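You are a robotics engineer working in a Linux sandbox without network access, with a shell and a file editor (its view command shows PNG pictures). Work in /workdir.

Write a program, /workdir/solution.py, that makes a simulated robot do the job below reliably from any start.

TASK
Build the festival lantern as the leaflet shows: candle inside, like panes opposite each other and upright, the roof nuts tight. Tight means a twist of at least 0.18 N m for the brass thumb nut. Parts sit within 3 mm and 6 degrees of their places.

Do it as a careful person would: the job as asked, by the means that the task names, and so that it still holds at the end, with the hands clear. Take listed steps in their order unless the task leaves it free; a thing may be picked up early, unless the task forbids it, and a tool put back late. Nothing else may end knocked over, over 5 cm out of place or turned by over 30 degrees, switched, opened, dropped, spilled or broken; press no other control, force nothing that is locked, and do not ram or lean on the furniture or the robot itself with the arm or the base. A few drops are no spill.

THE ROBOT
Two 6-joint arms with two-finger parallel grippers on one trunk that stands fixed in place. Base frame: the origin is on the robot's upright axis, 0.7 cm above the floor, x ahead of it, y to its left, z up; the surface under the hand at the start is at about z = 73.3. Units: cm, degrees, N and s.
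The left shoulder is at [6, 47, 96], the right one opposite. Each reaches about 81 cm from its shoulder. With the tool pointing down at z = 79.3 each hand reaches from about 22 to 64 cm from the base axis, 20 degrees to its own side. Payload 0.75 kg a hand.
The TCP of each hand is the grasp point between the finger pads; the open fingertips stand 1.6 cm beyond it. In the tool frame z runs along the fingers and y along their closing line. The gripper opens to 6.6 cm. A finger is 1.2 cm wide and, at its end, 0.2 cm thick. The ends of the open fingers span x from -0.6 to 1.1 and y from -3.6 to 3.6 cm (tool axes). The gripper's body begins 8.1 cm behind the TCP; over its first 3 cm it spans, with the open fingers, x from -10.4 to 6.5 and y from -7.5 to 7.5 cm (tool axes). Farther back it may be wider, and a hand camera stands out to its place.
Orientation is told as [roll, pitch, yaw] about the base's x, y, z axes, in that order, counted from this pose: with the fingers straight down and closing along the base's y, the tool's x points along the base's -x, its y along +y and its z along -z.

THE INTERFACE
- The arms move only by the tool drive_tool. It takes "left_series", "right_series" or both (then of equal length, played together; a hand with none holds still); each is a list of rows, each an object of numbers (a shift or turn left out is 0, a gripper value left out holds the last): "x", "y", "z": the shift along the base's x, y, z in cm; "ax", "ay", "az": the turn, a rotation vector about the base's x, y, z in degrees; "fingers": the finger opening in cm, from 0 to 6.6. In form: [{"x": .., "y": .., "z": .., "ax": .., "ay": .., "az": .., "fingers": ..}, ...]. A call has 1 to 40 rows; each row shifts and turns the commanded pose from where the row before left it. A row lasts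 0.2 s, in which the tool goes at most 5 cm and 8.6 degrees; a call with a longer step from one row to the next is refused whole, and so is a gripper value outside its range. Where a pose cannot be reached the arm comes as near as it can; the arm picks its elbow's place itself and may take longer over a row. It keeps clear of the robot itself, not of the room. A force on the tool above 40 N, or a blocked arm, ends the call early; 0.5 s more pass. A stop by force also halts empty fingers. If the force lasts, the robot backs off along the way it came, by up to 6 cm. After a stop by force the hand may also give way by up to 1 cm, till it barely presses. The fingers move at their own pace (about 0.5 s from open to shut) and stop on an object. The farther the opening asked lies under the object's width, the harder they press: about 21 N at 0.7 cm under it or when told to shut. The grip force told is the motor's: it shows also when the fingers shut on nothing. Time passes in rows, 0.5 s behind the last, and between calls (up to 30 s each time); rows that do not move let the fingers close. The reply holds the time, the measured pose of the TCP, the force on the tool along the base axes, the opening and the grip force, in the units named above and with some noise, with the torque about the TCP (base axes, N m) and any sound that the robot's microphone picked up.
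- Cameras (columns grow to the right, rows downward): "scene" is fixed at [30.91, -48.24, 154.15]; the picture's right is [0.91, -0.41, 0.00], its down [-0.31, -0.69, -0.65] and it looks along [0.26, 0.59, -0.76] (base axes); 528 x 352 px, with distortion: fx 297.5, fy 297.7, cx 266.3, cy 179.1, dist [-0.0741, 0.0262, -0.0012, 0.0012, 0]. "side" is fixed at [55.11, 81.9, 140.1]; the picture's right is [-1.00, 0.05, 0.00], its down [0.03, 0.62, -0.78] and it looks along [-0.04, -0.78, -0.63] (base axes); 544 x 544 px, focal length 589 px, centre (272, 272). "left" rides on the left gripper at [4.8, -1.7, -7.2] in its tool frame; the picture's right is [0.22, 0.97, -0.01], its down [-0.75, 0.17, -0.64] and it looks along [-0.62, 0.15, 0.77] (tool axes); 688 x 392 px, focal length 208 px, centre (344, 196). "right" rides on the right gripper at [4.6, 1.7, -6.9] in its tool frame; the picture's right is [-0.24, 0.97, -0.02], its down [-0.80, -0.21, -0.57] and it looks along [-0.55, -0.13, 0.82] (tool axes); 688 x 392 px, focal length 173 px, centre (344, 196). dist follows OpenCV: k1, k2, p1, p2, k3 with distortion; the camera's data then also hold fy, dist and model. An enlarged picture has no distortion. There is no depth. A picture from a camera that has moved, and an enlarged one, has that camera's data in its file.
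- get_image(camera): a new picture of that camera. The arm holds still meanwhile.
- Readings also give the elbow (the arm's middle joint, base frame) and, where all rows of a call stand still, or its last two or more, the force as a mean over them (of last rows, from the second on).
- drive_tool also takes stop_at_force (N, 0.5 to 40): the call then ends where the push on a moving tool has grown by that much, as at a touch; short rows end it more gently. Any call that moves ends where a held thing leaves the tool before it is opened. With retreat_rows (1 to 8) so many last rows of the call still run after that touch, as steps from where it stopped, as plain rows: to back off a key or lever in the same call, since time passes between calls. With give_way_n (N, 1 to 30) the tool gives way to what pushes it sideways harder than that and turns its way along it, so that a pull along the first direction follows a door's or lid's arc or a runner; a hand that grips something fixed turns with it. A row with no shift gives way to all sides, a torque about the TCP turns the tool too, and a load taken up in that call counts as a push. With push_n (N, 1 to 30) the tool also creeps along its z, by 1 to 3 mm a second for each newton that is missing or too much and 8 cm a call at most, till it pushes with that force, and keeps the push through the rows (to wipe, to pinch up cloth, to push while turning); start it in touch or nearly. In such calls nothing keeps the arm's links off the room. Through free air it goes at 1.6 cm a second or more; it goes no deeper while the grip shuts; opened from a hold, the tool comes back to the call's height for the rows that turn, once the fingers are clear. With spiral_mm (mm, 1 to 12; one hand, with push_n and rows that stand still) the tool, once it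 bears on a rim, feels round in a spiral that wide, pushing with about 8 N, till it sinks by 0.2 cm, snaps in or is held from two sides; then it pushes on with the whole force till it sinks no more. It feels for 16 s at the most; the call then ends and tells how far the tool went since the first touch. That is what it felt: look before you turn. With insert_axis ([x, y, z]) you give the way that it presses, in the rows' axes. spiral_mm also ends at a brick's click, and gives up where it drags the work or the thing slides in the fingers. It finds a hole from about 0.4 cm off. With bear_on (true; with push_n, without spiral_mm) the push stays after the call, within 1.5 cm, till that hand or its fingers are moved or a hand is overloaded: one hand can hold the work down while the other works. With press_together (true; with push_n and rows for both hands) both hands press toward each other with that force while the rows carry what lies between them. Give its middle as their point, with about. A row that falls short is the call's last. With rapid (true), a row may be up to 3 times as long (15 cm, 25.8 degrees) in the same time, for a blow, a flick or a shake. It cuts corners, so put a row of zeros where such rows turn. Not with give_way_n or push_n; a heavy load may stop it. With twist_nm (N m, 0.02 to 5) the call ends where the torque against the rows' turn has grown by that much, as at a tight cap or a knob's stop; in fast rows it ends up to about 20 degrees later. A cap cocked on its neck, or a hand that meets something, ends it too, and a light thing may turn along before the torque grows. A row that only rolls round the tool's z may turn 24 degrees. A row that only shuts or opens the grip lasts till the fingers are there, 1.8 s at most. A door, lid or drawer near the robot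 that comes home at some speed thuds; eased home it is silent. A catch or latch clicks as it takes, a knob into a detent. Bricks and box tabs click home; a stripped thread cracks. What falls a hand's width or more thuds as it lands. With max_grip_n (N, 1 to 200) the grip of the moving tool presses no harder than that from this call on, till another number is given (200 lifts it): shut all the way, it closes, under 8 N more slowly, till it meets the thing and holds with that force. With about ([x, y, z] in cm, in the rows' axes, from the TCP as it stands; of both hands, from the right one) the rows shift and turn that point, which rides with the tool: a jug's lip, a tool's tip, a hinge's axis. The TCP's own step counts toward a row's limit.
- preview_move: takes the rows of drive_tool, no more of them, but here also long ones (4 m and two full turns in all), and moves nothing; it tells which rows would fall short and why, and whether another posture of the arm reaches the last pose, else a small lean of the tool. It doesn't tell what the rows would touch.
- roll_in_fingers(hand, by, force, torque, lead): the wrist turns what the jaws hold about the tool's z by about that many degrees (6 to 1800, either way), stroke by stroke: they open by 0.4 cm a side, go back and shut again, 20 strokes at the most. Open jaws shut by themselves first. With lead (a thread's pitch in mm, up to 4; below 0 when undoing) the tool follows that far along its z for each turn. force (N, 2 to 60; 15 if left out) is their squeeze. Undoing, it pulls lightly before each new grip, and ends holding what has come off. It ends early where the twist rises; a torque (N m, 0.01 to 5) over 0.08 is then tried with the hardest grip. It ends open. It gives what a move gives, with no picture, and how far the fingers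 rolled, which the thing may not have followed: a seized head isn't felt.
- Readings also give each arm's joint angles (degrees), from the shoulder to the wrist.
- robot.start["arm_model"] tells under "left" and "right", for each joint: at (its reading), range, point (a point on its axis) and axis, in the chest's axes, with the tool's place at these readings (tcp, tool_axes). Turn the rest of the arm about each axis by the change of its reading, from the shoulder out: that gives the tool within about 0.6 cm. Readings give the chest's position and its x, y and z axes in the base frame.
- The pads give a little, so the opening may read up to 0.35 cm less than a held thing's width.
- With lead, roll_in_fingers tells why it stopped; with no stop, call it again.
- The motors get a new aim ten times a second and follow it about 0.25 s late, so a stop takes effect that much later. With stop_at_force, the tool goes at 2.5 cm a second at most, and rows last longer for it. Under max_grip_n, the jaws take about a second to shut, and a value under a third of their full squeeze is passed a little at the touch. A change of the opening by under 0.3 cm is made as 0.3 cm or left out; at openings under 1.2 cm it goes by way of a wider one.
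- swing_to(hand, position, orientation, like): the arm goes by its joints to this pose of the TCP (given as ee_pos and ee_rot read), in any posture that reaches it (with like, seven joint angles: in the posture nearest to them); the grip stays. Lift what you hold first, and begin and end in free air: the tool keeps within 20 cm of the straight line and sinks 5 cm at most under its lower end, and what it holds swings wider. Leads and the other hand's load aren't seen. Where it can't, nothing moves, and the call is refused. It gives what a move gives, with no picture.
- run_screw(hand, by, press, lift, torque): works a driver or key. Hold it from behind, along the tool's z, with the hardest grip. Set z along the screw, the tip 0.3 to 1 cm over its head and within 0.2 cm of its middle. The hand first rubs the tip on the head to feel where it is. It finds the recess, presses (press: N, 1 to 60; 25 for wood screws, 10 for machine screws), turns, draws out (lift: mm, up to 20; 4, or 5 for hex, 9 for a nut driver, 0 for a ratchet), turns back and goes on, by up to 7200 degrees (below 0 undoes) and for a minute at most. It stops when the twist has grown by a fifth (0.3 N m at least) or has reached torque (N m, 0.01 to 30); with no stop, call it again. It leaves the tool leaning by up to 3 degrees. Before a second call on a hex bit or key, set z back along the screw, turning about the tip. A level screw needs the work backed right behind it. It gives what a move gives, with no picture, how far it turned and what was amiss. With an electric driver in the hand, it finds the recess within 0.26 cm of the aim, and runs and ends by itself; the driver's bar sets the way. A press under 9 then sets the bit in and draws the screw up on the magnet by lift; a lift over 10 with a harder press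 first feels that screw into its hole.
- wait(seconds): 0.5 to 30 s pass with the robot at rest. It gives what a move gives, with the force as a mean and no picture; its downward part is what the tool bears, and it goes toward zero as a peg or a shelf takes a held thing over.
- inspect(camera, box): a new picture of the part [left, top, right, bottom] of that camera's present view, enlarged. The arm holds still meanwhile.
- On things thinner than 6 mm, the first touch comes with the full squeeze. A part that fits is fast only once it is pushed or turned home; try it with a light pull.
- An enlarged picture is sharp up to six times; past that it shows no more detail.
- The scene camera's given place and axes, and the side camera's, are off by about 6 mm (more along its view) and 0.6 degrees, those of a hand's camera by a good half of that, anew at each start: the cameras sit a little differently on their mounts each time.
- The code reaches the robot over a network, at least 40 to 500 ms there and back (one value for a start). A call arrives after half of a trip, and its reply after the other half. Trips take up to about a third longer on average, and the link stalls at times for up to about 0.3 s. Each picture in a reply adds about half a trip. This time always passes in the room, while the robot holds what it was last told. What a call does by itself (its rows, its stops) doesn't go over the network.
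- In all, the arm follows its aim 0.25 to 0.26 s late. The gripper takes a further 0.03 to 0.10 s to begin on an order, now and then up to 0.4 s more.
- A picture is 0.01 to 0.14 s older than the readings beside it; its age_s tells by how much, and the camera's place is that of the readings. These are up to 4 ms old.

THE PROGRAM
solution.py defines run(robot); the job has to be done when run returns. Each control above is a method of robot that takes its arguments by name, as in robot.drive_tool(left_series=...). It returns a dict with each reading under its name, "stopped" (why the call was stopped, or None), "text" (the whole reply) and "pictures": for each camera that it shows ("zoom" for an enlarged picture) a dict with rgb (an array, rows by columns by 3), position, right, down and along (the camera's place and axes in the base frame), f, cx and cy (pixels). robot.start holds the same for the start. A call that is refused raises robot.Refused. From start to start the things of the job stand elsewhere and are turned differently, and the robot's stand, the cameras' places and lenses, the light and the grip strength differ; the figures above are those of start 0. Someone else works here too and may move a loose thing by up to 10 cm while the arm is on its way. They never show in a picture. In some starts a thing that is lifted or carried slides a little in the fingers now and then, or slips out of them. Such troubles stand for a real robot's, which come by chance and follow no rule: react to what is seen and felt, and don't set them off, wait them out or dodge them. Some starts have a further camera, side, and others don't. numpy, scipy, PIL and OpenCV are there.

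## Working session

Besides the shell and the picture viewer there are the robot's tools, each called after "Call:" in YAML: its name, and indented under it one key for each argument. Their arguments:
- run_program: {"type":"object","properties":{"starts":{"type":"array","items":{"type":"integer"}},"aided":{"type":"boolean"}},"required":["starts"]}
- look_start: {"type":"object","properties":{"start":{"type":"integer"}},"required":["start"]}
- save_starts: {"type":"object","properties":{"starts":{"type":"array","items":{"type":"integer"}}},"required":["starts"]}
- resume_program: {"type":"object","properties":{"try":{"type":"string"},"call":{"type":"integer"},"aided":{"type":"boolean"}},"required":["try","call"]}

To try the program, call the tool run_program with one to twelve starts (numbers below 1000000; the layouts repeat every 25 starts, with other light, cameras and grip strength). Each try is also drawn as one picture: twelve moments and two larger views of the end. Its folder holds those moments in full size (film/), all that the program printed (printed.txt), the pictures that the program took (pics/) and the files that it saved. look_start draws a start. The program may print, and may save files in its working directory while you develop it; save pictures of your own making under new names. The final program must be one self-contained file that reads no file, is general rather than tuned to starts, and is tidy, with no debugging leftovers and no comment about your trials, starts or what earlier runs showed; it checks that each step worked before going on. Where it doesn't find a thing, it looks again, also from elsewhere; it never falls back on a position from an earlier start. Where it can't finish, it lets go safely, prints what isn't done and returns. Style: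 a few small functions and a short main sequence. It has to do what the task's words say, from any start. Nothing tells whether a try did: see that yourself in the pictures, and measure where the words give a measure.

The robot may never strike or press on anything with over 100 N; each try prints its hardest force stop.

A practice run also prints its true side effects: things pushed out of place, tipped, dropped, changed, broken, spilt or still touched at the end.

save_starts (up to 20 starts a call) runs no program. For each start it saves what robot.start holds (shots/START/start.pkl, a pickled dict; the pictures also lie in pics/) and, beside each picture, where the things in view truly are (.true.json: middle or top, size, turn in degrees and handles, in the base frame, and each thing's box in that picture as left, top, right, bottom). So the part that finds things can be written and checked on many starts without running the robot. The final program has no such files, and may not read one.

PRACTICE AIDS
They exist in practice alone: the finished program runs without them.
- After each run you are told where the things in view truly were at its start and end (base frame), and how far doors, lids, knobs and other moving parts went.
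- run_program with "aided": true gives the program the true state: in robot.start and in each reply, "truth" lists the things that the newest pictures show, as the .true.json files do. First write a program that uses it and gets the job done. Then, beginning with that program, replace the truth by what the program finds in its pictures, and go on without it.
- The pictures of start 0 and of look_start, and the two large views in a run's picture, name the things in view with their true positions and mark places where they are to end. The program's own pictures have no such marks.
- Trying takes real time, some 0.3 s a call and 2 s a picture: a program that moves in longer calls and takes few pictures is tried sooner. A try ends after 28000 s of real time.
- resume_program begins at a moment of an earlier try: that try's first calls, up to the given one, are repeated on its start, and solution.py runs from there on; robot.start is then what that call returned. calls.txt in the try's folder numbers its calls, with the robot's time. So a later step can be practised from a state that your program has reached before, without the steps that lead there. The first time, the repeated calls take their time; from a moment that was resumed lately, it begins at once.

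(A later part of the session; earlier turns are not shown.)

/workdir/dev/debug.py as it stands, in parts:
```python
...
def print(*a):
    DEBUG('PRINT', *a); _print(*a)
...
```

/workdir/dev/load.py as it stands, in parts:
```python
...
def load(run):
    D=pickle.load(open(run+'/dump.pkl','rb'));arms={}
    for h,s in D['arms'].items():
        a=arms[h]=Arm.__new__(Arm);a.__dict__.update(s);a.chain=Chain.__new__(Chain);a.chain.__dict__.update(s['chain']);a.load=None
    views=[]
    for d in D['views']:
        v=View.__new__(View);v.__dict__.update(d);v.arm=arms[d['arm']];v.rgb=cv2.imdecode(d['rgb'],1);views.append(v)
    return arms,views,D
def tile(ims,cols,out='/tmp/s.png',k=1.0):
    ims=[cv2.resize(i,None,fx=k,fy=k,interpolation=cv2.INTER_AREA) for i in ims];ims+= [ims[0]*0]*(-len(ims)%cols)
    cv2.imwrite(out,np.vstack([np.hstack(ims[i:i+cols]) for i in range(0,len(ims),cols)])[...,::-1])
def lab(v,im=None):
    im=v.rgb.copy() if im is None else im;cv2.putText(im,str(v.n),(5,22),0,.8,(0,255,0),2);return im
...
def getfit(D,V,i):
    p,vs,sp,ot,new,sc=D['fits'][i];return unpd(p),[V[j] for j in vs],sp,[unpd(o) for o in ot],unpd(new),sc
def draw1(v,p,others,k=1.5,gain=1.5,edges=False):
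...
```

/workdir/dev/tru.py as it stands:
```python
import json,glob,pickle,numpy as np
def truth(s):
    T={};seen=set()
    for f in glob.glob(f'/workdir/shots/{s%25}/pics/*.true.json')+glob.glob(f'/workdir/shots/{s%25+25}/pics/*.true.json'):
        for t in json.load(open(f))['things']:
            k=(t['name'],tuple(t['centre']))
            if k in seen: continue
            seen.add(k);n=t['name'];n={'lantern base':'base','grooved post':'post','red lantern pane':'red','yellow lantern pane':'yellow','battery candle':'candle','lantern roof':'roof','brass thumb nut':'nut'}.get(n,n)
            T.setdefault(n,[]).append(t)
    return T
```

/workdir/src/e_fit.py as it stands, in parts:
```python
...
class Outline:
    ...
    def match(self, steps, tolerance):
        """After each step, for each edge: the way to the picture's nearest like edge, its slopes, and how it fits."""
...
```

View /tmp/s.png

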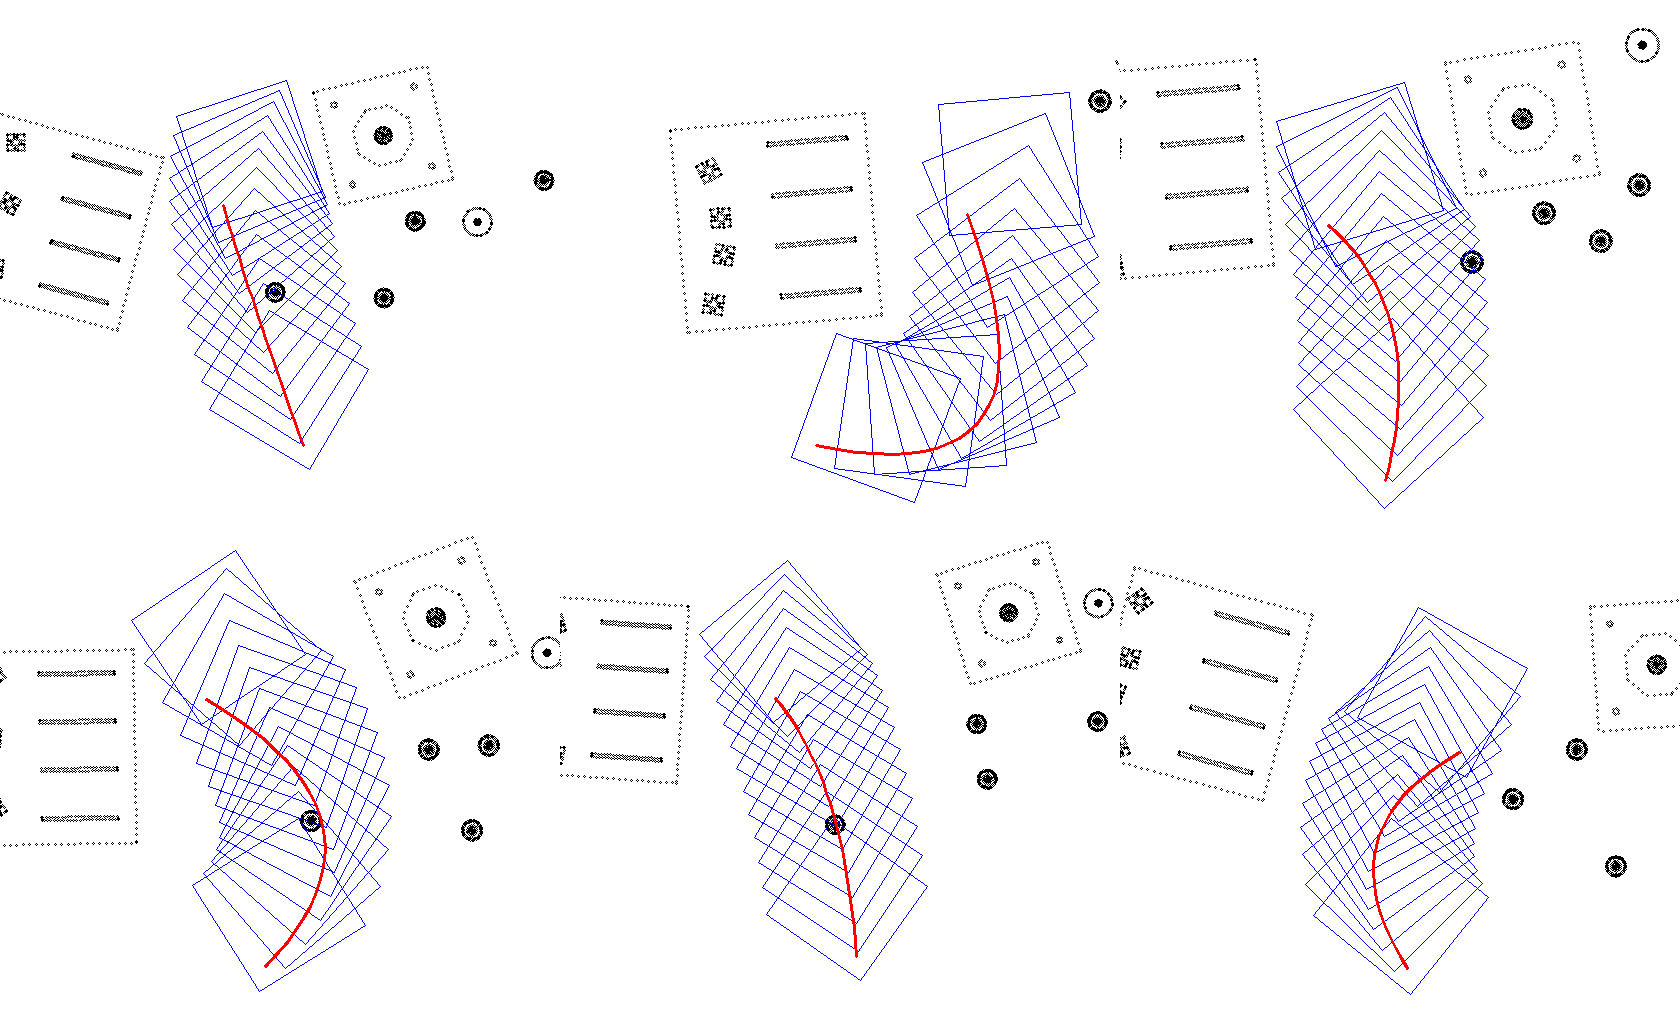

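```bash
cd /workdir && cat > dev/agree.py <<'E'
import sys,glob,re,collections,numpy as np
S=collections.defaultdict(list)
for f in sum((glob.glob(f'/workdir/runs/{r}_*/debug.txt') for r in sys.argv[1:]),[]):
    L=[l for l in open(f) if re.match(r'  (measure|seen|at grasp|seated|WIDE|grip)|plan|PRINT|drag|==',l)];k=9
    for i,l in enumerate(L):
        if l.startswith(('plan','drag')): k=0
        if l.startswith(('  at grasp','PRINT')): k=9
        m=re.match(r'  (measure|seated) (?:red |yellow )?(\w+) (\S+)',l)
        if m:
            S[m[2],'seated' if m[1]=='seated' else ('first','close')[k] if k<2 else 'other'].append(float(m[3]));k+=1
for k in sorted(S): v=np.sort(S[k]);print(k,len(v),'med',np.median(v),v[:14])
E
python3 dev/agree.py 036 037 038 039 040 041 042;  awk '/== step 8/{f=1} /== step 9/{f=0} f' runs/042_start17/debug.txt | grep -v 'view\|^find' | cut -c1-230 | head -36
```

```text
('base', 'close') 7 med 0.63 [0.56 0.62 0.62 0.63 0.64 0.67 0.67]
('base', 'first') 7 med 0.64 [0.54 0.6  0.61 0.64 0.65 0.66 0.68]
('base', 'other') 658 med 0.57 [0.22 0.24 0.26 0.26 0.36 0.36 0.37 0.38 0.4  0.4  0.41 0.41 0.41 0.41]
('candle', 'close') 16 med 0.68 [0.57 0.59 0.63 0.67 0.68 0.68 0.68 0.68 0.68 0.69 0.69 0.69 0.69 0.7 ]
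('candle', 'first') 17 med 0.71 [0.   0.62 0.65 0.67 0.68 0.69 0.69 0.7  0.71 0.71 0.72 0.72 0.72 0.72]
('candle', 'other') 14 med 0.445 [0.39 0.4  0.41 0.41 0.41 0.43 0.44 0.45 0.46 0.48 0.48 0.48 0.51 0.51]
('candle', 'seated') 14 med 0.485 [0.44 0.45 0.46 0.46 0.47 0.48 0.48 0.49 0.49 0.49 0.5  0.51 0.51 0.54]
('nut', 'close') 26 med 0.72 [0.01 0.65 0.66 0.66 0.67 0.68 0.69 0.69 0.69 0.7  0.7  0.71 0.72 0.72]
('nut', 'first') 30 med 0.71 [0.24 0.25 0.3  0.31 0.65 0.65 0.66 0.67 0.67 0.67 0.68 0.68 0.69 0.69]
('nut', 'other') 178 med 0.73 [0.49 0.51 0.51 0.52 0.52 0.52 0.52 0.53 0.54 0.54 0.54 0.54 0.54 0.55]
('nut', 'seated') 7 med 0.64 [0.62 0.62 0.64 0.64 0.65 0.69 0.72]
('pane', 'close') 45 med 0.8 [0.42 0.43 0.53 0.66 0.66 0.69 0.7  0.71 0.72 0.72 0.73 0.73 0.73 0.74]
('pane', 'first') 46 med 0.75 [0.36 0.42 0.43 0.55 0.61 0.61 0.64 0.65 0.65 0.66 0.66 0.68 0.68 0.68]
('pane', 'other') 51 med 0.65 [0.2  0.2  0.21 0.25 0.26 0.38 0.57 0.57 0.59 0.59 0.59 0.59 0.62 0.62]
('pane', 'seated') 38 med 0.68 [0.42 0.47 0.49 0.52 0.54 0.55 0.55 0.58 0.59 0.59 0.61 0.62 0.63 0.63]
('post', 'close') 56 med 0.84 [0.57 0.62 0.76 0.77 0.77 0.78 0.78 0.8  0.8  0.81 0.81 0.82 0.82 0.82]
('post', 'first') 56 med 0.8 [0.45 0.52 0.55 0.69 0.74 0.74 0.76 0.76 0.76 0.76 0.76 0.77 0.78 0.78]
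('post', 'other') 88 med 0.66 [0.58 0.58 0.59 0.59 0.59 0.6  0.6  0.6  0.6  0.6  0.61 0.61 0.61 0.62]
('post', 'seated') 53 med 0.68 [0.52 0.55 0.55 0.56 0.58 0.59 0.6  0.61 0.61 0.62 0.62 0.62 0.63 0.63]
('roof', 'close') 9 med 0.82 [0.78 0.78 0.81 0.81 0.82 0.83 0.83 0.83 0.84]
('roof', 'first') 9 med 0.83 [0.74 0.75 0.75 0.79 0.83 0.83 0.83 0.84 0.84]
('roof', 'other') 9 med 0.67 [0.6  0.62 0.65 0.66 0.67 0.67 0.68 0.69 0.73]
('roof', 'seated') 6 med 0.66 [0.59 0.62 0.66 0.66 0.68 0.73]
== step 8 yellow pane t 1328.50 real 1101
plan yellow pane left [68.4  20.02] cost 133.05 lean 5.00 [ -19.9    71.12   11.24   -9.65   99.6  -102.6 ] [-52.2   37.55  70.76  -2.44  77.4   20.38]
    . t1337.8 r n29 [ 30.03 -44.01 102.4 ] lag[ 0.26 -0.15  0.63 -0.53 -0.13  1.17] gap 6.56 0N F[2.1, 1.2, 1.9] T-0.02  
    . t1339.9 l n5 [24.82  3.23 93.5 ] lag[-0.02 -0.77 -0.27 -0.04  0.07  0.2 ] gap 2.92 0N F[-0.5, 0.1, -2.2] T0.01  
    . t1348.4 l n37 [62.92 16.37 93.62] lag[ 0.08  0.86 -0.51 -0.15 -0.2  -0.23] gap 6.59 0N F[-4.8, 2.0, -0.3] T-0.01  
    . t1351.3 l n6 [68.48 20.87 93.46] lag[-0.06  0.73 -0.17 -0.26 -0.21  0.24] gap 6.59 0N F[-3.1, 1.4, 0.1] T0.01  
    . t1353.1 l n4 [68.4  20.82 92.78] lag[-0.24  1.08 -1.27  0.09  0.66 -0.17] gap 6.59 0N F[-4.1, 1.8, -0.5] T-0.04  
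    . fit 146
    . fit 147
  measure yellow pane 0.65 [ 0.08 -0.15  0.05 -0.95 -0.03  0.25] [68.56 20.08 73.9 ]
    . t1356.9 l n8 [68.34 20.63 88.77] lag[-0.04 -0.4   0.85  0.05 -0.87  0.06] gap 2.89 0N F[4.7, -1.4, 0.9] T-0.03  
    . fit 148
    . fit 149
  measure yellow pane 0.66 [-0.04 -0.01 -0.    0.02  0.01  0.15] [68.57 20.03 73.9 ]
    . t1360.3 l n7 [68.44 20.74 86.72] lag[-0.04  0.42 -0.16 -0.24 -0.01 -0.07] gap 2.89 0N F[-6.9, 2.2, 0.5] T0.00  
    . t1362.1 l n4 [68.41 20.65 86.29] lag[ 0.08 -0.96  1.12 -0.25 -0.87  0.39] gap 2.89 0N F[-2.6, 1.4, 0.9] T0.01  
    . t1364.0 l n5 [68.41 20.65 85.36] lag[ 0.03 -0.65  0.03 -0.02  0.16  0.28] gap 2.89 0N F[8.3, -3.1, -0.7] T0.00  
    . t1366.1 l n5 [68.47 20.68 84.89] lag[-0.05  0.87 -0.58  0.04  0.76 -0.19] gap 2.89 0N F[-4.7, 1.8, 1.0] T0.06  
  at grasp [  0.03   0.03  -0.1  -10.61 -25.13  -0.19] 1.00
    . t1368.2 l n1 [68.35 20.75 84.69] lag[-0.07  0.43  0.2  -0.06 -0.31 -0.08] gap 1.40 8N F[-10.5, 4.5, 1.9] T-0.01  
    ! t1371.0 l n6 [67.95 20.75 86.17] lag[ 0.06 -1.45 -0.43  0.33 -0.08  0.21] gap 0.78 7N F[-7.4, 2.6, -0.4] T0.07 STOPPED stopped in row 6 (left hand): the held thing left the tool; the commanded pose is now the measured one ['
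PRINT Mishap: the left arm was stopped: stopped in row 6 (left hand): the held thing left the tool; the commanded pose is now the measured one.
    . t1373.5 r n1 [ 30.04 -44.   102.42] lag[-0.02 -0.42  0.57 -0.2  -0.18  0.56] gap 6.56 0N F[-0.6, 0.3, -1.4] T0.00  
    . t1374.6 l n1 [67.95 20.75 86.17] lag[ 0.01  0.03 -0.06 -0.05  0.05  0.12] gap 0.78 7N F[-3.4, 0.8, -0.9] T0.05  
    ! t1377.6 l n13 [67.49 20.98 93.69] lag[ 0.14 -8.38  1.33 -0.34  1.04 -0.27] gap 0.00 8N F[-4.3, 0.5, -0.9] T0.03 STOPPED stopped in row 7 (left hand): the held thing left the tool; the commanded pose is now the measured one [
PRINT Mishap: the left arm was stopped: stopped in row 7 (left hand): the held thing left the tool; the commanded pose is now the measured one.
    . t1379.9 r n1 [ 30.03 -44.   102.42] lag[-0.03 -0.4   0.56 -0.2  -0.19  0.55] gap 6.56 0N F[-1.2, -0.6, -1.1] T0.00  
    . t1381.1 l n1 [67.45 20.95 93.78] lag[ 0.01 -0.06  0.33  0.08 -0.35 -0.36] gap 0.00 8N F[-7.5, 1.1, -2.0] T0.02  
    . t1386.8 l n23 [ 30.11  43.93 102.99] lag[ 0.34  0.23  1.32 -0.06 -0.51  0.48] gap 6.59 0N F[2.4, -0.6, 1.5] T0.00  
    . t1390.0 l n11 [ 41.42  52.68 101.71] lag[ 0.05  0.52 -0.34  0.09 -0.19 -0.18] gap 6.59 0N F[-3.0, -0.4, -0.9] T-0.01  
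    . t1395.0 l n16 [ 55.61  52.95 100.54] lag[-0.36  0.14 -0.01  0.07  0.08 -0.29] gap 6.59 0N F[-5.8, -2.0, -2.0] T0.07  
    . t1401.2 l n22 [ 56.54  36.83 100.71] lag[-0.23 -1.18  0.94  0.09 -0.69 -0.45] gap 6.59 0N F[3.9, -0.3, -0.3] T0.00  
    . t1404.9 l n10 [ 43.54  34.77 102.02] lag[-0.22 -0.53  0.44  0.19  0.21 -0.62] gap 6.59 0N F[5.0, -1.2, 0.9] T-0.02  
    . t1409.5 l n15 [ 48.41  19.69 100.63] lag[-0.07  0.63 -0.57  0.23  0.03 -0.12] gap 6.59 0N F[-3.7, 3.3, -1.0] T-0.03  
    . t1414.5 l n16 [ 33.5   22.74 100.1 ] lag[-0.13 -0.29  0.31 -0.12  0.07  0.62] gap 6.59 0N F[3.3, -2.6, 0.9] T0.04  
    . t1418.4 l n11 [ 46.27   9.75 100.47] lag[ 0.21  0.68 -0.86 -0.05 -0.04  0.26] gap 6.59 0N F[-3.9, 3.7, -0.9] T-0.01  
```

```bash
cd /workdir && cat > /tmp/v.py <<'E'
exec(open('/workdir/dev/load.py').read())
A,V,D=load('runs/042_start17');p,vs,sp,ot,new,sc=getfit(D,V,147);p,vs2,*_=getfit(D,V,149)
ims=[draw1(v,new,ot,1) for v in vs+vs2]
for f in sorted(glob.glob('shots/17/pics/*_s*.png')): ims.append(cv2.resize(cv2.imread(f)[...,::-1],(688,392)))
ims.append(lab(V[2]));tile(ims,2)
T=truth(17)
for k,v in T.items():
    for t in v:
        if k not in('nut','post'): print(k,t['centre'],t['size'],t['yaw'])
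E
python3 /tmp/v.py
```

```text
base [54.6, -0.3, 81.1] [16.5, 16.5, 16.1] -101.0
red [49.8, 22.4, 80.1] [10.0, 0.4, 12.1] -98.0
red [56.1, 21.5, 80.1] [10.0, 0.4, 12.1] -98.0
yellow [60.0, 20.5, 80.1] [10.0, 0.4, 12.1] -85.0
yellow [68.7, 19.8, 80.1] [10.0, 0.4, 12.1] -98.0
candle [55.3, -39.1, 76.9] [4.0, 4.0, 7.7] 66.0
roof [62.6, -24.2, 76.2] [16.5, 16.5, 6.4] -88.0
small socket wheel [35.9, 67.0, 74.8] [9.0, 9.0, 3.5] -130.0
```

View /tmp/s.png

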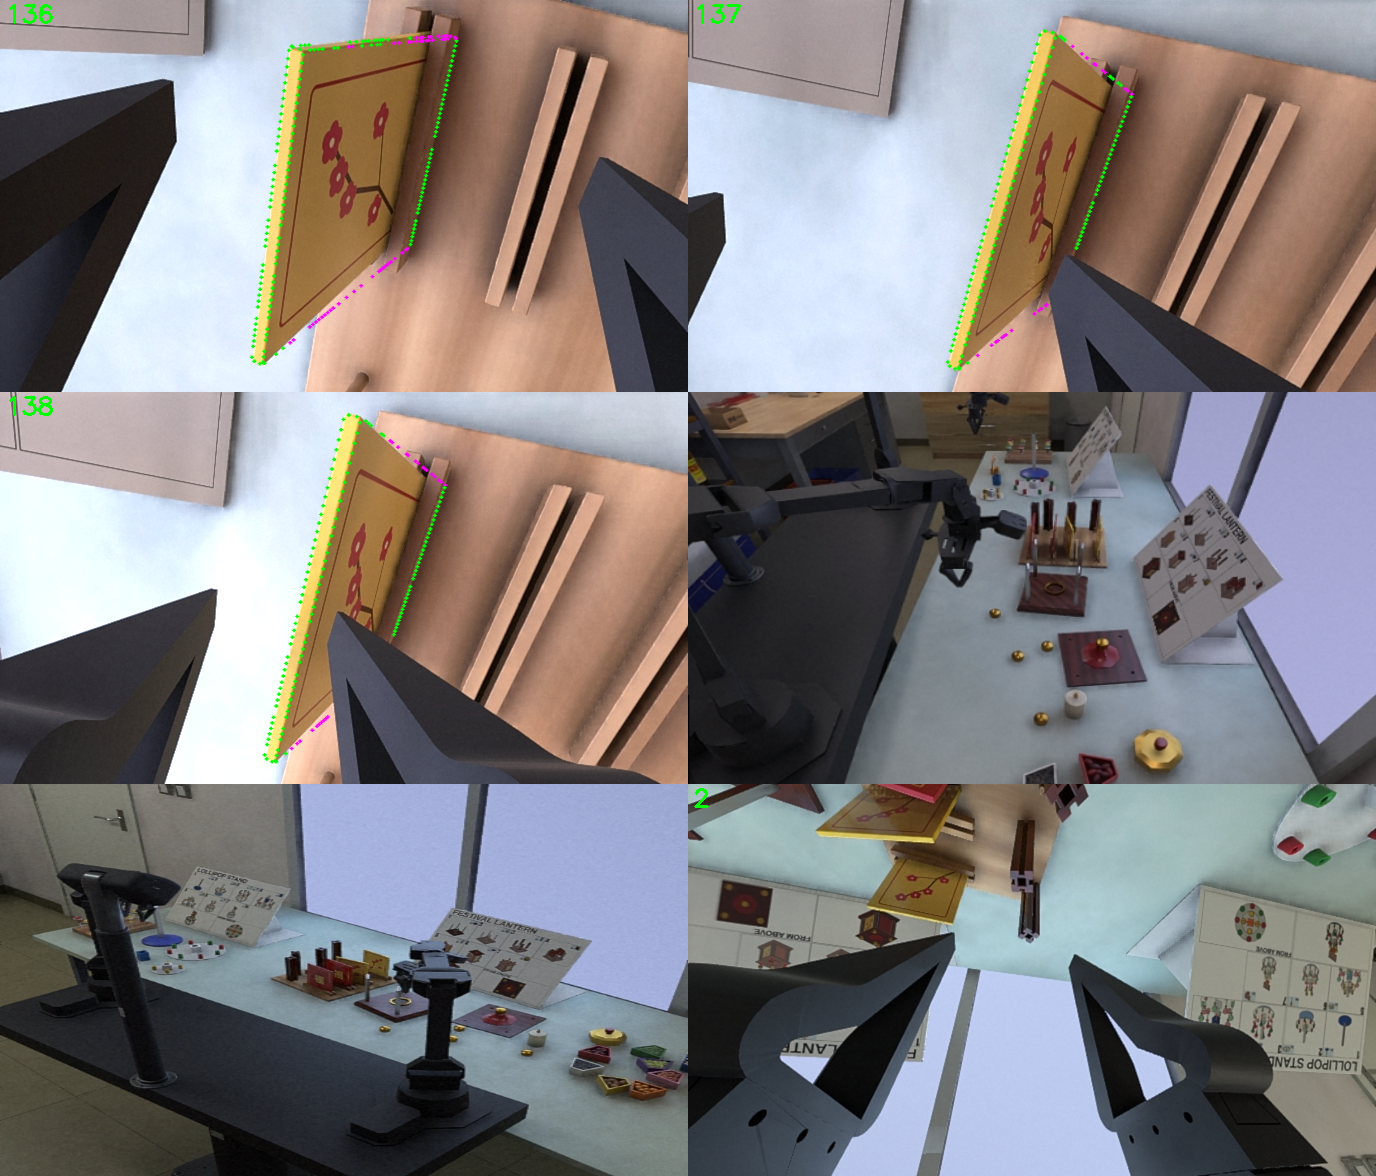

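```bash
cd /workdir && grep -v 'view\|^find' runs/042_start20/debug.txt | grep -m1 -B8 -A1 PRINT | cut -c1-200; awk '/== step 0/{f=1} /== step 1 /{f=0} f' runs/042_start0/debug.txt | grep -v 'view' | tail -22 | cut -c1-200; cat > /tmp/v.py <<'E'
exec(open('/workdir/dev/load.py').read())
A,V,D=load('runs/042_start0');ims=[];last=None
for l in open('runs/042_start0/debug.txt'):
    w=l.split()
    if w[:2]==['.','fit']: f=int(w[2])
    if w and w[0]=='seated' and len(ims)<9:
        p,vs,sp,ot,new,sc=getfit(D,V,f);ims.append(lab(vs[0],cv2.convertScaleAbs(vs[0].rgb,alpha=1.5)))
tile([cv2.resize(i,(688,392)) for i in ims],3,k=.7)
E
python3 /tmp/v.py
```

```text
    . fit 68
    . fit 69
    . fit 70
    . fit 71
stock 1.00 [('base', [56.0, -0.4, 73.1]), ('board', [56.8, 30.1, 72.5]), ('roof', [59.9, -27.2, 73.1]), ('candle', [64.4, -39.5, 73.2]), ('red pane', [47.1, 27.9, 73.9]), ('red pane', [53.0, 26.4, 73.
drag 10.70 right lean 10.00 [55.96 -0.44] -27.97 [30.02  4.11] -53.86 1 5.93 0
plan nut right [42.78 -9.37] cost 5.82 lean 0.00 [ 46.41  51.72  68.36  -3.14  62.62 171.15] [ 42.09  20.6  134.14  -3.14  27.96   1.85]
    . t149.5 l n5 [ 30.02  44.08 101.76] lag[-0.33  0.13 -0.27  0.22 -0.15 -0.49] gap 6.60 0N F[-1.9, 0.5, -1.6] T0.01  
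PRINT Mishap: the right hand cannot reach [41. -3. 93.].
    . t150.3 r n1 [ 30.22 -44.1  102.6 ] lag[-0.03 -0.37  0.36 -0.03 -0.29  0.22] gap 6.60 0N F[2.7, 1.8, 1.6] T0.00  
  measure candle 0.48 [-0.05  0.08  0.07 -0.18  0.34 -0.  ] [28.99  4.16 77.37]
  seen [-0.06  0.06  1.86  0.    0.73  0.08]
    . t288.1 r n4 [29.17  4.3  82.33] lag[ 0.22 -0.98  0.48 -0.38 -0.14  0.39] gap 3.61 21N F[4.1, 8.4, -1.1] T-0.03  
    . t289.7 r n4 [29.14  4.29 82.12] lag[ 0.19 -0.69  0.2  -0.38  0.05  0.38] gap 3.61 21N F[5.0, 8.9, -2.2] T0.01  
    . t291.2 r n4 [29.2   4.22 81.94] lag[ 0.16  0.87 -0.4  -0.07  0.19  0.29] gap 3.61 21N F[0.4, -1.0, -0.2] T0.01  
   down 0.89 [ 0.05 -0.11  0.85] 1.45
    . t292.8 r n4 [29.26  4.38 81.9 ] lag[ 0.14  0.84 -0.16  0.05 -0.17 -0.22] gap 3.61 21N F[-1.8, -3.8, 0.6] T0.00  
   down 0.59 [0.11 0.07 0.81] 2.25
    . t294.6 r n5 [29.12  4.27 81.26] lag[ 0.05  0.78  0.09  0.05  0.01 -0.3 ] gap 3.61 21N F[-2.1, -5.9, 0.9] T0.02  
   down 0.24 [-0.04 -0.07  0.17] 2.55
    . t296.1 r n4 [29.19  4.45 81.31] lag[-0.05  0.82  0.06  0.05 -0.35 -0.3 ] gap 3.61 21N F[-1.3, -3.7, 1.0] T-0.01  
   down -0.06 [0.04 0.14 0.22] 2.65
    . t297.9 r n5 [29.2   4.48 81.26] lag[-0.06  1.12  0.62  0.04 -0.36 -0.3 ] gap 3.61 21N F[1.7, 2.2, 11.1] T0.01  
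   down -0.36 [0.06 0.19 0.17] 12.75
    . t299.9 r n1 [29.21  4.47 81.26] lag[-0.05  1.23  0.42  0.04 -0.15 -0.28] gap 5.51 0N F[0.4, 1.0, -0.1] T0.01  
    . t302.1 r n7 [29.27  4.48 85.05] lag[ 0.09 -0.93 -0.36 -0.08  0.32 -0.  ] gap 5.51 0N F[1.8, 2.8, -1.2] T-0.02  
    . t307.0 l n17 [35.67 25.12 97.38] lag[ 0.3   0.51 -0.14  0.05  0.18  0.19] gap 6.58 0N F[-4.7, 1.7, -1.2] T0.06  
    . fit 31
    . fit 32
  measure base 0.57 [-0.03  0.02  0.01  0.11 -0.18  0.  ] [29.04  4.12 73.35]
    . fit 33
  seated candle 0.51 [ 0.08  0.08 -0.06 -0.1   0.15  0.02]
```

View /tmp/s.png

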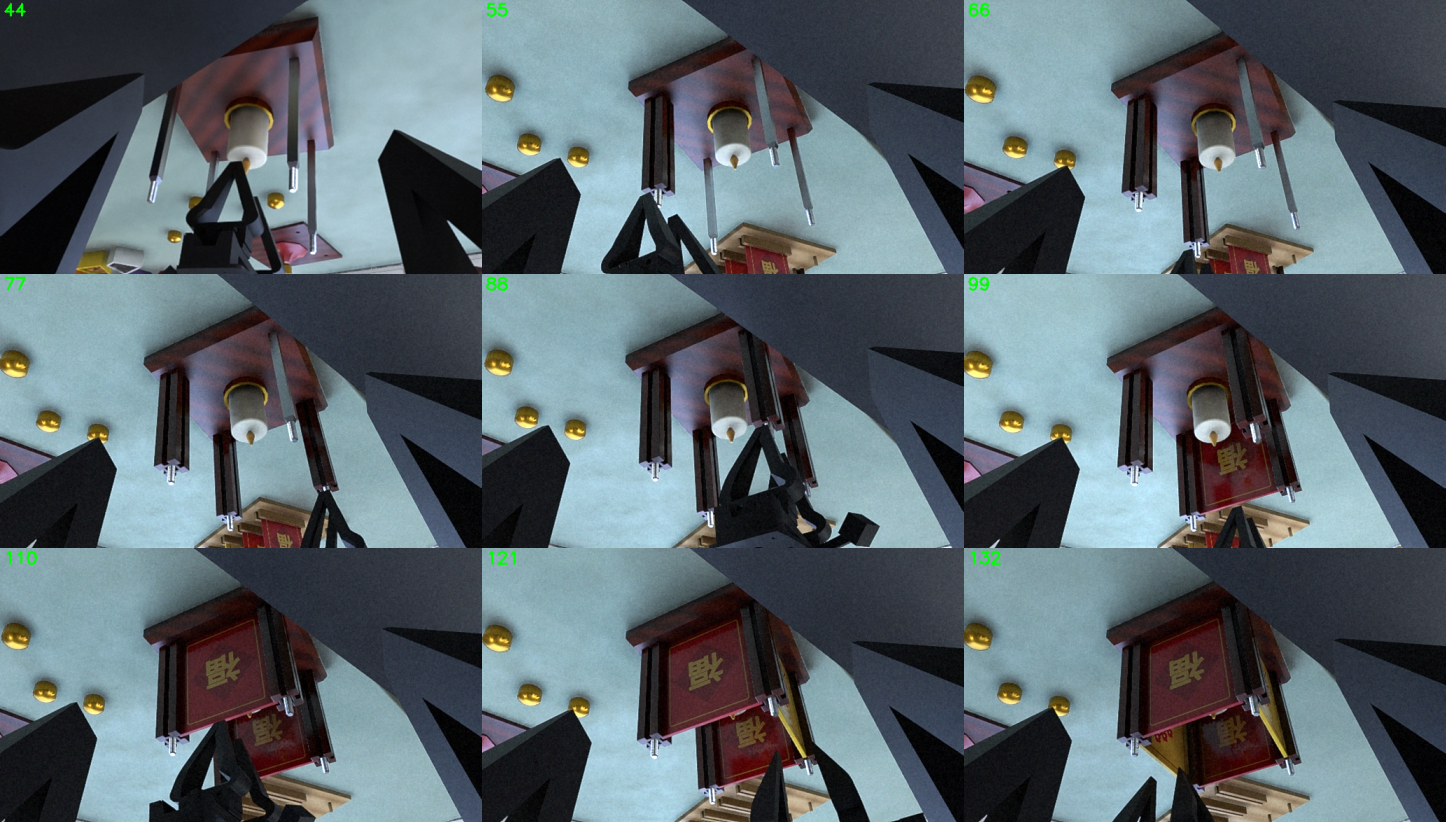

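```bash
cd /workdir && ls runs/042_start0 runs/042_start0/film; awk '/== step 9 /{f=1} f' runs/042_start0/debug.txt | grep -E 'measure base|== step|stroke|STOPPED' | awk '/measure/{ if(!s){print}; s=!s; next} {print; s=0}' | cut -c1-130 | head -70
```

```text
runs/042_start0:
calls.txt
check.pkl
debug.txt
dump.pkl
film
film.png
pics
printed.txt
solution.py

runs/042_start0/film:
00_0s.png
01_83s.png
02_174s.png
03_355s.png
04_544s.png
05_930s.png
06_1143s.png
07_1566s.png
08_1932s.png
09_2632s.png
10_3071s.png
11_3452s.png
== step 9 roof t 1168.30 real 1042
  measure base 0.60 [ 0.01 -0.05  0.04 -0.06 -0.21 -0.11] [29.03  4.   73.37]
== step 10 nut t 1253.20 real 1101
  measure base 0.54 [ 0.03 -0.09  0.05 -0.17 -0.16 -0.07] [29.04  3.98 73.38]
  measure base 0.54 [-0.04 -0.07 -0.   -0.14 -0.17  0.22] [29.03  4.   73.37]
   stroke [ 0.   -0.01  0.01] 4.10 0.09
   stroke [ 0.06 -0.11 -0.14] 1.50 0.10
   stroke [ 0.07 -0.04 -0.01] 2.20 0.09
   stroke [ 0.02 -0.07  0.08] 2.00 0.09
   stroke [ 0.06 -0.11 -0.02] -1.00 0.08
   stroke [ 0.11 -0.03  0.11] -1.20 0.09
   stroke [ 0.12 -0.13 -0.  ] -0.20 0.09
   stroke [-0.07 -0.13  0.03] 0.10 0.28
  measure base 0.56 [ 0.23 -0.11 -0.01 -0.03 -0.12 -1.01] [29.27  3.86 73.36]
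== step 11 nut t 1803.80 real 2252
  measure base 0.55 [-0.02 -0.01  0.01 -0.09 -0.06  0.01] [29.25  3.86 73.37]
   stroke [ 0.08 -0.   -0.32] 1.90 0.08
   stroke [ 0.19 -0.03 -0.09] 0.10 0.08
   stroke [0.13 0.04 0.11] 0.20 0.07
   stroke [0.14 0.04 0.09] 1.30 0.09
   stroke [ 0.02  0.2  -0.06] -1.00 0.08
   stroke [0.21 0.05 0.03] 0.40 0.08
   stroke [ 0.27 -0.06  0.16] 0.40 0.06
   stroke [-0.04  0.1   0.15] -2.10 0.31
  measure base 0.58 [-0.04  0.16  0.05 -0.23  0.35  0.02] [29.34  4.02 73.41]
== step 12 nut t 2328.30 real 3001
  measure base 0.54 [ 0.04  0.   -0.03 -0.12 -0.1  -0.26] [29.38  4.   73.38]
  measure base 0.53 [-0.11 -0.08  0.03 -0.06 -0.14  0.18] [29.4   4.01 73.39]
  measure base 0.53 [-0.13 -0.1   0.02 -0.07 -0.16  0.11] [29.4   4.03 73.39]
  measure base 0.53 [-0.22 -0.13  0.02 -0.07 -0.12  0.55] [29.29  4.03 73.39]
  measure base 0.52 [-0.14 -0.07  0.03 -0.05 -0.13  0.13] [29.3   4.03 73.39]
  measure base 0.53 [-0.15 -0.06  0.01 -0.   -0.14  0.14] [29.32  4.04 73.38]
  measure base 0.54 [-0.12 -0.08  0.05 -0.06 -0.14  0.13] [29.31  4.02 73.4 ]
  measure base 0.54 [-0.12 -0.08  0.02 -0.09 -0.11  0.17] [29.3   4.03 73.39]
== step 13 nut t 2595.30 real 3325
  measure base 0.53 [ 0.    0.06  0.08  0.02 -0.05  0.12] [30.36  6.2  73.39]
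  measure base 0.54 [-0.1  -0.1  -0.01  0.05 -0.04  0.25] [30.39  6.2  73.36]
  measure base 0.54 [-0.12 -0.11  0.03  0.04 -0.07  0.12] [30.38  6.22 73.38]
  measure base 0.54 [-0.12 -0.09  0.04  0.04 -0.07  0.1 ] [30.36  6.22 73.39]
  measure base 0.52 [-0.13 -0.08  0.05  0.02 -0.03  0.15] [30.37  6.24 73.41]
  measure base 0.53 [-0.11 -0.04  0.05  0.05 -0.06  0.19] [30.39  6.23 73.4 ]
  measure base 0.53 [-0.14 -0.07  0.02  0.03 -0.07  0.21] [30.4   6.26 73.4 ]
  measure base 0.53 [-0.18 -0.06  0.05  0.02 -0.05  0.18] [30.37  6.27 73.41]
== step 14 nut t 2822.70 real 3662
  measure base 0.53 [-0.01  0.1   0.1   0.04 -0.08  0.15] [30.4   6.25 73.41]
  measure base 0.52 [-0.11 -0.06  0.01  0.03 -0.05  0.31] [30.41  6.27 73.41]
  measure base 0.54 [-0.11 -0.1  -0.01  0.05 -0.05  0.27] [30.4   6.24 73.37]
  measure base 0.53 [-0.11 -0.15  0.02  0.04 -0.05  0.25] [30.38  6.24 73.38]
  measure base 0.53 [-0.13 -0.1   0.04  0.04 -0.07  0.22] [30.39  6.26 73.39]
  measure base 0.53 [-0.11 -0.08  0.03  0.03 -0.07  0.15] [30.41  6.25 73.39]
  measure base 0.53 [-0.09 -0.03  0.08  0.02 -0.04  0.18] [30.41  6.27 73.4 ]
  measure base 0.52 [-0.12 -0.05  0.07  0.   -0.04  0.25] [30.39  6.29 73.41]
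== step 15 nut t 3045.30 real 3937
  measure base 0.53 [ 0.02  0.07  0.04  0.04 -0.05  0.11] [30.42  6.26 73.38]
  measure base 0.54 [-0.11 -0.08  0.01  0.04 -0.07  0.22] [30.43  6.28 73.37]
  measure base 0.54 [-0.11 -0.09  0.02  0.04 -0.04  0.26] [30.42  6.3  73.36]
  measure base 0.53 [-0.1  -0.09  0.04  0.04 -0.03  0.23] [30.41  6.31 73.38]
  measure base 0.53 [-0.12 -0.1   0.02  0.05 -0.04  0.2 ] [30.41  6.31 73.38]
  measure base 0.54 [-0.12 -0.09  0.03  0.04 -0.05  0.13] [30.4   6.31 73.38]
  measure base 0.54 [-0.14 -0.08  0.03  0.04 -0.09  0.14] [30.41  6.32 73.39]
  measure base 0.52 [-0.13 -0.07  0.08  0.06 -0.09  0.11] [30.42  6.32 73.4 ]
== step 16 nut t 3281.70 real 4236
  measure base 0.52 [-0.04  0.1   0.03  0.03 -0.05  0.04] [30.39  6.36 73.4 ]
  measure base 0.52 [-0.15 -0.05  0.03  0.01 -0.02  0.1 ] [30.41  6.37 73.4 ]
  measure base 0.53 [-0.11 -0.09  0.07  0.   -0.02  0.28] [30.42  6.35 73.4 ]
  measure base 0.53 [-0.12 -0.09  0.04  0.   -0.04  0.21] [30.41  6.37 73.41]
  measure base 0.54 [-0.11 -0.04  0.05  0.01 -0.04  0.25] [30.41  6.36 73.4 ]
  measure base 0.53 [-0.14 -0.07  0.03  0.03 -0.04  0.19] [30.41  6.37 73.4 ]
  measure base 0.52 [-0.16 -0.08  0.05  0.   -0.01  0.2 ] [30.4   6.39 73.42]
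  measure base 0.52 [-0.08 -0.04  0.04  0.03 -0.05  0.17] [30.43  6.38 73.39]
```

```bash
cd /workdir && awk '/== step 12 /{f=1} /== step 13/{f=0} f' runs/042_start0/debug.txt | grep -v 'view\|fit\|^find' | grep -B8 -A24 PRINT | cut -c1-170;  awk '/== step 10 /{f=1} /== step 11/{f=0} f' runs/042_start14/debug.txt | grep -v 'view\|fit\|^find' | grep -B8 -A6 PRINT | cut -c1-200; awk '/== step 11 /{f=1} /== step 12/{f=0} f' runs/042_start15/debug.txt | grep -v 'view\|fit\|^find' | grep -B12 -A4 PRINT | cut -c1-200
```

```text
    . t2512.6 r n4 [26.81 11.32 90.47] lag[ 0.06 -1.28  0.78 -0.14 -0.49  0.45] gap 2.34 20N F[2.8, 8.6, -0.5] T0.04  
    . t2514.2 r n4 [26.78 11.42 90.38] lag[-0.05 -1.09  0.67  0.09 -0.18 -0.1 ] gap 2.34 21N F[2.4, 8.7, -1.1] T0.00  
    . t2515.7 r n4 [26.72 11.4  90.25] lag[-0.12 -0.54 -0.1  -0.05  0.38 -0.16] gap 2.34 21N F[3.6, 11.7, 0.0] T-0.03  
   down 0.35 [-0.09  0.05  0.31] 0.80
    . t2517.3 r n4 [26.74 11.45 90.26] lag[-0.11  0.99 -0.04 -0.17  0.15  0.07] gap 2.34 21N F[0.5, 1.9, 1.5] T0.00  
   down 0.05 [-0.06  0.11  0.32] 2.30
    . t2519.0 r n5 [26.73 11.45 90.15] lag[-0.11  1.4  -0.18 -0.23  0.46  0.25] gap 2.34 21N F[0.5, 2.0, 10.0] T0.00  
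   down -0.25 [-0.07  0.12  0.21] 10.80
PRINT Mishap: the nut does not go in.
    . t2520.0 l n1 [36.72 28.51 99.31] lag[ 0.07  0.41 -0.07 -0.03 -0.28  0.34] gap 6.60 0N F[-2.8, 1.0, -0.8] T0.06  
    . t2526.4 l n28 [ 29.84  43.76 102.33] lag[ 0.75  0.14  0.32  0.1  -0.16  0.27] gap 6.60 0N F[1.9, 0.2, 1.7] T-0.04  
    . t2527.3 r n1 [26.73 11.43 90.15] lag[-0.1   1.36 -0.08 -0.23  0.3  -0.13] gap 2.34 21N F[-2.4, -5.6, 0.8] T0.00  
    . t2529.7 r n8 [26.77 11.23 97.88] lag[ 0.1  -0.75 -0.22  0.    0.01  0.11] gap 2.34 21N F[2.9, 5.9, 0.2] T0.02  
    . t2536.4 r n30 [ 29.77 -44.1  103.  ] lag[-0.07  1.35  0.61  0.06 -0.44  0.22] gap 2.34 22N F[2.7, 0.6, 1.5] T0.00  
    . t2539.4 l n11 [ 41.21  52.52 101.49] lag[ 0.32  0.66 -0.85 -0.11 -0.17  0.08] gap 6.60 0N F[-3.6, -0.9, -0.8] T0.00  
    . t2543.8 l n16 [ 55.39  52.79 100.48] lag[-0.02  0.32 -0.31 -0.5  -0.23  0.52] gap 6.60 0N F[-5.7, -0.8, -1.5] T0.04  
    . t2549.1 l n21 [ 56.57  36.65 100.62] lag[-0.1  -1.24  0.87  0.26 -0.5  -0.48] gap 6.60 0N F[7.1, -0.7, 1.3] T0.00  
    . t2552.3 l n10 [ 43.55  34.67 101.99] lag[-0.07 -0.33  0.13  0.12  0.72 -0.16] gap 6.60 0N F[4.7, -1.5, 1.0] T0.03  
    . t2556.4 l n15 [ 48.52  19.7  100.64] lag[-0.14  0.43 -0.25  0.19 -0.13 -0.56] gap 6.60 0N F[-3.4, 3.2, -0.8] T-0.01  
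    . t2560.8 l n16 [ 33.47  22.66 100.14] lag[-0.13 -0.31  0.43  0.11  0.04  0.47] gap 6.60 0N F[2.9, -4.2, 0.5] T0.04  
    . t2564.2 l n11 [ 46.5    9.72 100.56] lag[ 0.16  0.34 -0.2  -0.32 -0.31  0.24] gap 6.60 0N F[-3.9, 4.1, -1.4] T0.00  
    . t2567.1 l n9 [35.66  3.74 99.5 ] lag[-0.35 -1.08  0.28  0.26  0.42 -0.37] gap 6.60 0N F[2.3, -3.9, -1.3] T-0.04  
    . t2571.2 l n15 [ 25.58  12.64 105.02] lag[-0.26 -0.64  0.57  0.1   0.26 -0.11] gap 6.60 0N F[3.0, -4.6, 1.0] T0.01  
    . t2575.0 l n13 [ 39.25  29.67 100.12] lag[ 0.26 -0.15  0.31 -0.01 -0.5  -0.05] gap 6.60 0N F[4.1, -1.5, 0.9] T-0.03  
    . t2580.5 l n22 [ 47.45  28.64 100.55] lag[ 0.31  0.3  -0.26 -0.15 -0.07  0.6 ] gap 6.60 0N F[-3.6, 1.3, -0.6] T0.02  
    . t2583.5 l n9 [ 33.59  26.7  100.99] lag[-0.24 -0.8   0.73  0.22 -0.29 -0.42] gap 6.60 0N F[3.0, -2.7, 0.8] T-0.02  
    . t2587.7 l n15 [ 21.46  24.77 101.02] lag[-0.08 -0.08  0.12 -0.04  0.28 -0.31] gap 6.60 0N F[3.4, -2.6, 0.2] T0.00  
    . t2590.8 l n10 [ 25.23  38.57 101.01] lag[ 0.6  -0.2   0.3   0.34 -0.15  0.94] gap 6.60 0N F[0.8, -1.4, 0.0] T-0.01  
    . t2595.3 l n17 [ 27.32  46.65 102.9 ] lag[ 0.7  -0.14  0.1  -0.54 -0.09  0.49] gap 6.60 0N F[1.9, -0.4, 0.7] T-0.05  
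stock 0.99 [('base', [30.3, 6.1, 73.3]), ('board', [57.5, 36.1, 72.8]), ('nut', [47.1, -27.5, 73.4]), ('nut', [26.8, 11.3, 89.5])]
    . t1613.1 r n4 [37.1   6.76 93.42] lag[-0.15  1.15 -0.71  0.11  0.32 -0.16] gap 2.52 32N F[-4.3, -8.1, -2.4] T-0.02  
    . t1614.7 r n4 [37.1   6.7  92.78] lag[-0.05  1.07 -0.57 -0.06  0.47  0.  ] gap 2.52 31N F[0.6, 1.2, 1.3] T0.00  
    . t1616.3 r n4 [37.1   6.72 92.79] lag[ 0.05  0.5   0.47 -0.24 -0.85  0.11] gap 2.52 32N F[-6.2, -10.4, -2.8] T-0.04  
   down 0.38 [-0.05 -0.02  0.56] -2.25
    . t1618.2 r n5 [37.13  6.8  92.61] lag[-0.07  0.63  0.43  0.1  -0.49  0.07] gap 2.52 32N F[-4.0, -8.0, -1.4] T0.00  
   down 0.08 [-0.02  0.03  0.39] -0.85
    . t1620.0 r n5 [37.16  6.83 92.59] lag[-0.17  0.64  0.92  0.28 -0.8   0.13] gap 2.52 32N F[-6.0, -10.3, 1.7] T0.02  
   down -0.22 [0.01 0.07 0.37] 2.25
PRINT Mishap: the nut does not go in.
    . t1621.0 l n1 [ 37.02  28.58 102.14] lag[-0.06  0.53 -0.37  0.07  0.07  0.22] gap 6.60 0N F[-5.1, 1.1, -1.4] T0.07  
    . t1627.7 l n28 [ 29.9   44.16 102.57] lag[-0.31  0.48  0.48  0.21 -0.19 -0.67] gap 6.60 0N F[1.0, -1.0, 1.9] T0.01  
    . t1628.6 r n1 [37.16  6.84 92.59] lag[-0.15  0.6   0.98  0.2  -0.82  0.06] gap 2.52 31N F[-4.8, -9.7, 0.2] T0.04  
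    ! t1631.0 r n8 [37.23  6.44 92.67] lag[ 0.17 -8.55  0.62  0.23 -0.85 -0.02] gap 2.52 32N F[2.0, 1.4, -0.1] T-0.03 STOPPED stopped in row 8 (right hand): the arm was blocked; the commanded pose is 
PRINT Mishap: the right arm was stopped: stopped in row 8 (right hand): the arm was blocked; the commanded pose is now the measured one.
    ! t1633.1 l n1 [ 29.92  44.15 102.56] lag[-0.12  0.02  0.38  0.14 -0.03 -0.39] gap 6.60 0N F[-0.5, -0.6, 0.4] T0.02  ['stops so far: 1']
    ! t1634.1 r n1 [37.23  6.44 92.78] lag[-0.01 -0.03  0.27  0.   -0.24 -0.02] gap 2.52 32N F[-4.3, -7.2, -2.3] T0.02  ['stops so far: 1']
    ! t1636.5 r n8 [ 37.19   6.33 100.72] lag[-0.06 -1.67  1.59  0.24 -0.68 -0.02] gap 2.52 32N F[5.6, 10.3, 2.3] T0.01  ['stops so far: 1']
    ! t1642.7 r n27 [ 29.99 -43.97 102.76] lag[ 0.07  0.49  0.74 -0.41 -0.13  0.55] gap 2.52 32N F[3.1, -0.1, 1.2] T-0.02  ['stops so far: 1']
    ! t1645.7 l n11 [ 41.71  52.93 101.48] lag[-0.33 -0.29  0.09  0.29 -0.04 -0.41] gap 6.60 0N F[-2.7, -0.7, -0.9] T-0.01  ['stops so far: 1']
    ! t1650.2 l n16 [ 55.61  52.82 100.36] lag[-0.09 -0.21  0.29 -0.31 -0.33  0.27] gap 6.60 0N F[-5.5, -0.8, -1.5] T0.07  ['stops so far: 1']
   down 0.34 [0.04 0.26 1.36] 6.55
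    . t1975.0 r n5 [19.5  -2.53 90.57] lag[-0.08 -0.02 -0.36  0.15  0.53 -0.03] gap 2.21 27N F[-0.9, -2.6, 2.5] T0.01  
    . t1976.7 r n4 [19.49 -2.56 90.57] lag[ 0.01 -0.83  0.41  0.09 -0.02 -0.12] gap 2.21 27N F[1.8, 5.1, 4.3] T0.01  
    . t1981.6 l n17 [ 33.12  19.79 100.13] lag[ 0.14  0.47 -0.13  0.02 -0.24  0.5 ] gap 6.57 0N F[-3.7, 2.1, -0.9] T0.09  
  measure base 0.53 [ 0.06 -0.05 -0.01  0.11 -0.03 -0.29] [25.84  0.06 73.2 ]
  measure base 0.55 [-0.07  0.07  0.01  0.01 -0.17  0.19] [25.94  0.1  73.21]
  WIDE 0.49 0.76
  measure nut 0.76 [ 0.32  0.04  0.72  0.13 -0.19  0.  ] [19.21 -3.44 89.54]
  seen [-0.04 -0.29  2.1  -0.2  -0.04 -0.1 ]
    . t1986.3 r n5 [19.61 -2.25 90.55] lag[ 0.05  2.1   0.47  0.21 -0.57 -0.12] gap 2.21 27N F[-2.2, -7.7, 22.6] T0.02  
    . t1988.4 r n6 [19.67 -2.04 90.57] lag[ 0.14  2.3   0.66  0.07 -0.35 -0.07] gap 2.21 28N F[-2.4, -8.7, 28.4] T-0.01  
    ! t1990.6 r n7 [19.62 -2.17 89.16] lag[ 0.21  1.03  0.53 -0.17 -0.14  0.  ] gap 1.85 27N F[0.0, 3.1, -4.6] T0.02 STOPPED stopped in row 7 (right hand): the force on the tool passed its limit at 44
PRINT Mishap: the right arm was stopped: stopped in row 7 (right hand): the force on the tool passed its limit at 44 N (the readings are from after the stop); the commanded pose is now the measured on
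    ! t1992.9 l n1 [ 33.13  19.79 100.14] lag[ 0.12  0.56 -0.18  0.01 -0.13  0.34] gap 6.57 0N F[-1.6, 0.1, -0.2] T0.05  ['stops so far: 1, the hardest at 44 N']
    ! t1999.6 l n29 [ 29.61  44.01 102.52] lag[ 0.39  0.81  0.3  -0.09 -0.72  0.31] gap 6.57 0N F[1.9, -1.2, 0.6] T0.02  ['stops so far: 1, the hardest at 44 N']
    ! t2000.7 r n1 [19.59 -2.13 88.67] lag[-0.05 -0.59 -0.01 -0.03  0.3  -0.04] gap 1.85 27N F[0.0, -2.1, 9.6] T-0.02  ['stops so far: 1, the hardest at 44 N']
    ! t2003.2 r n8 [19.61 -2.22 94.57] lag[ 0.02 -2.94 -0.82  0.1   0.56  0.08] gap 1.85 27N F[0.5, 1.7, -2.9] T0.01  ['stops so far: 1, the hardest at 44 N']
```

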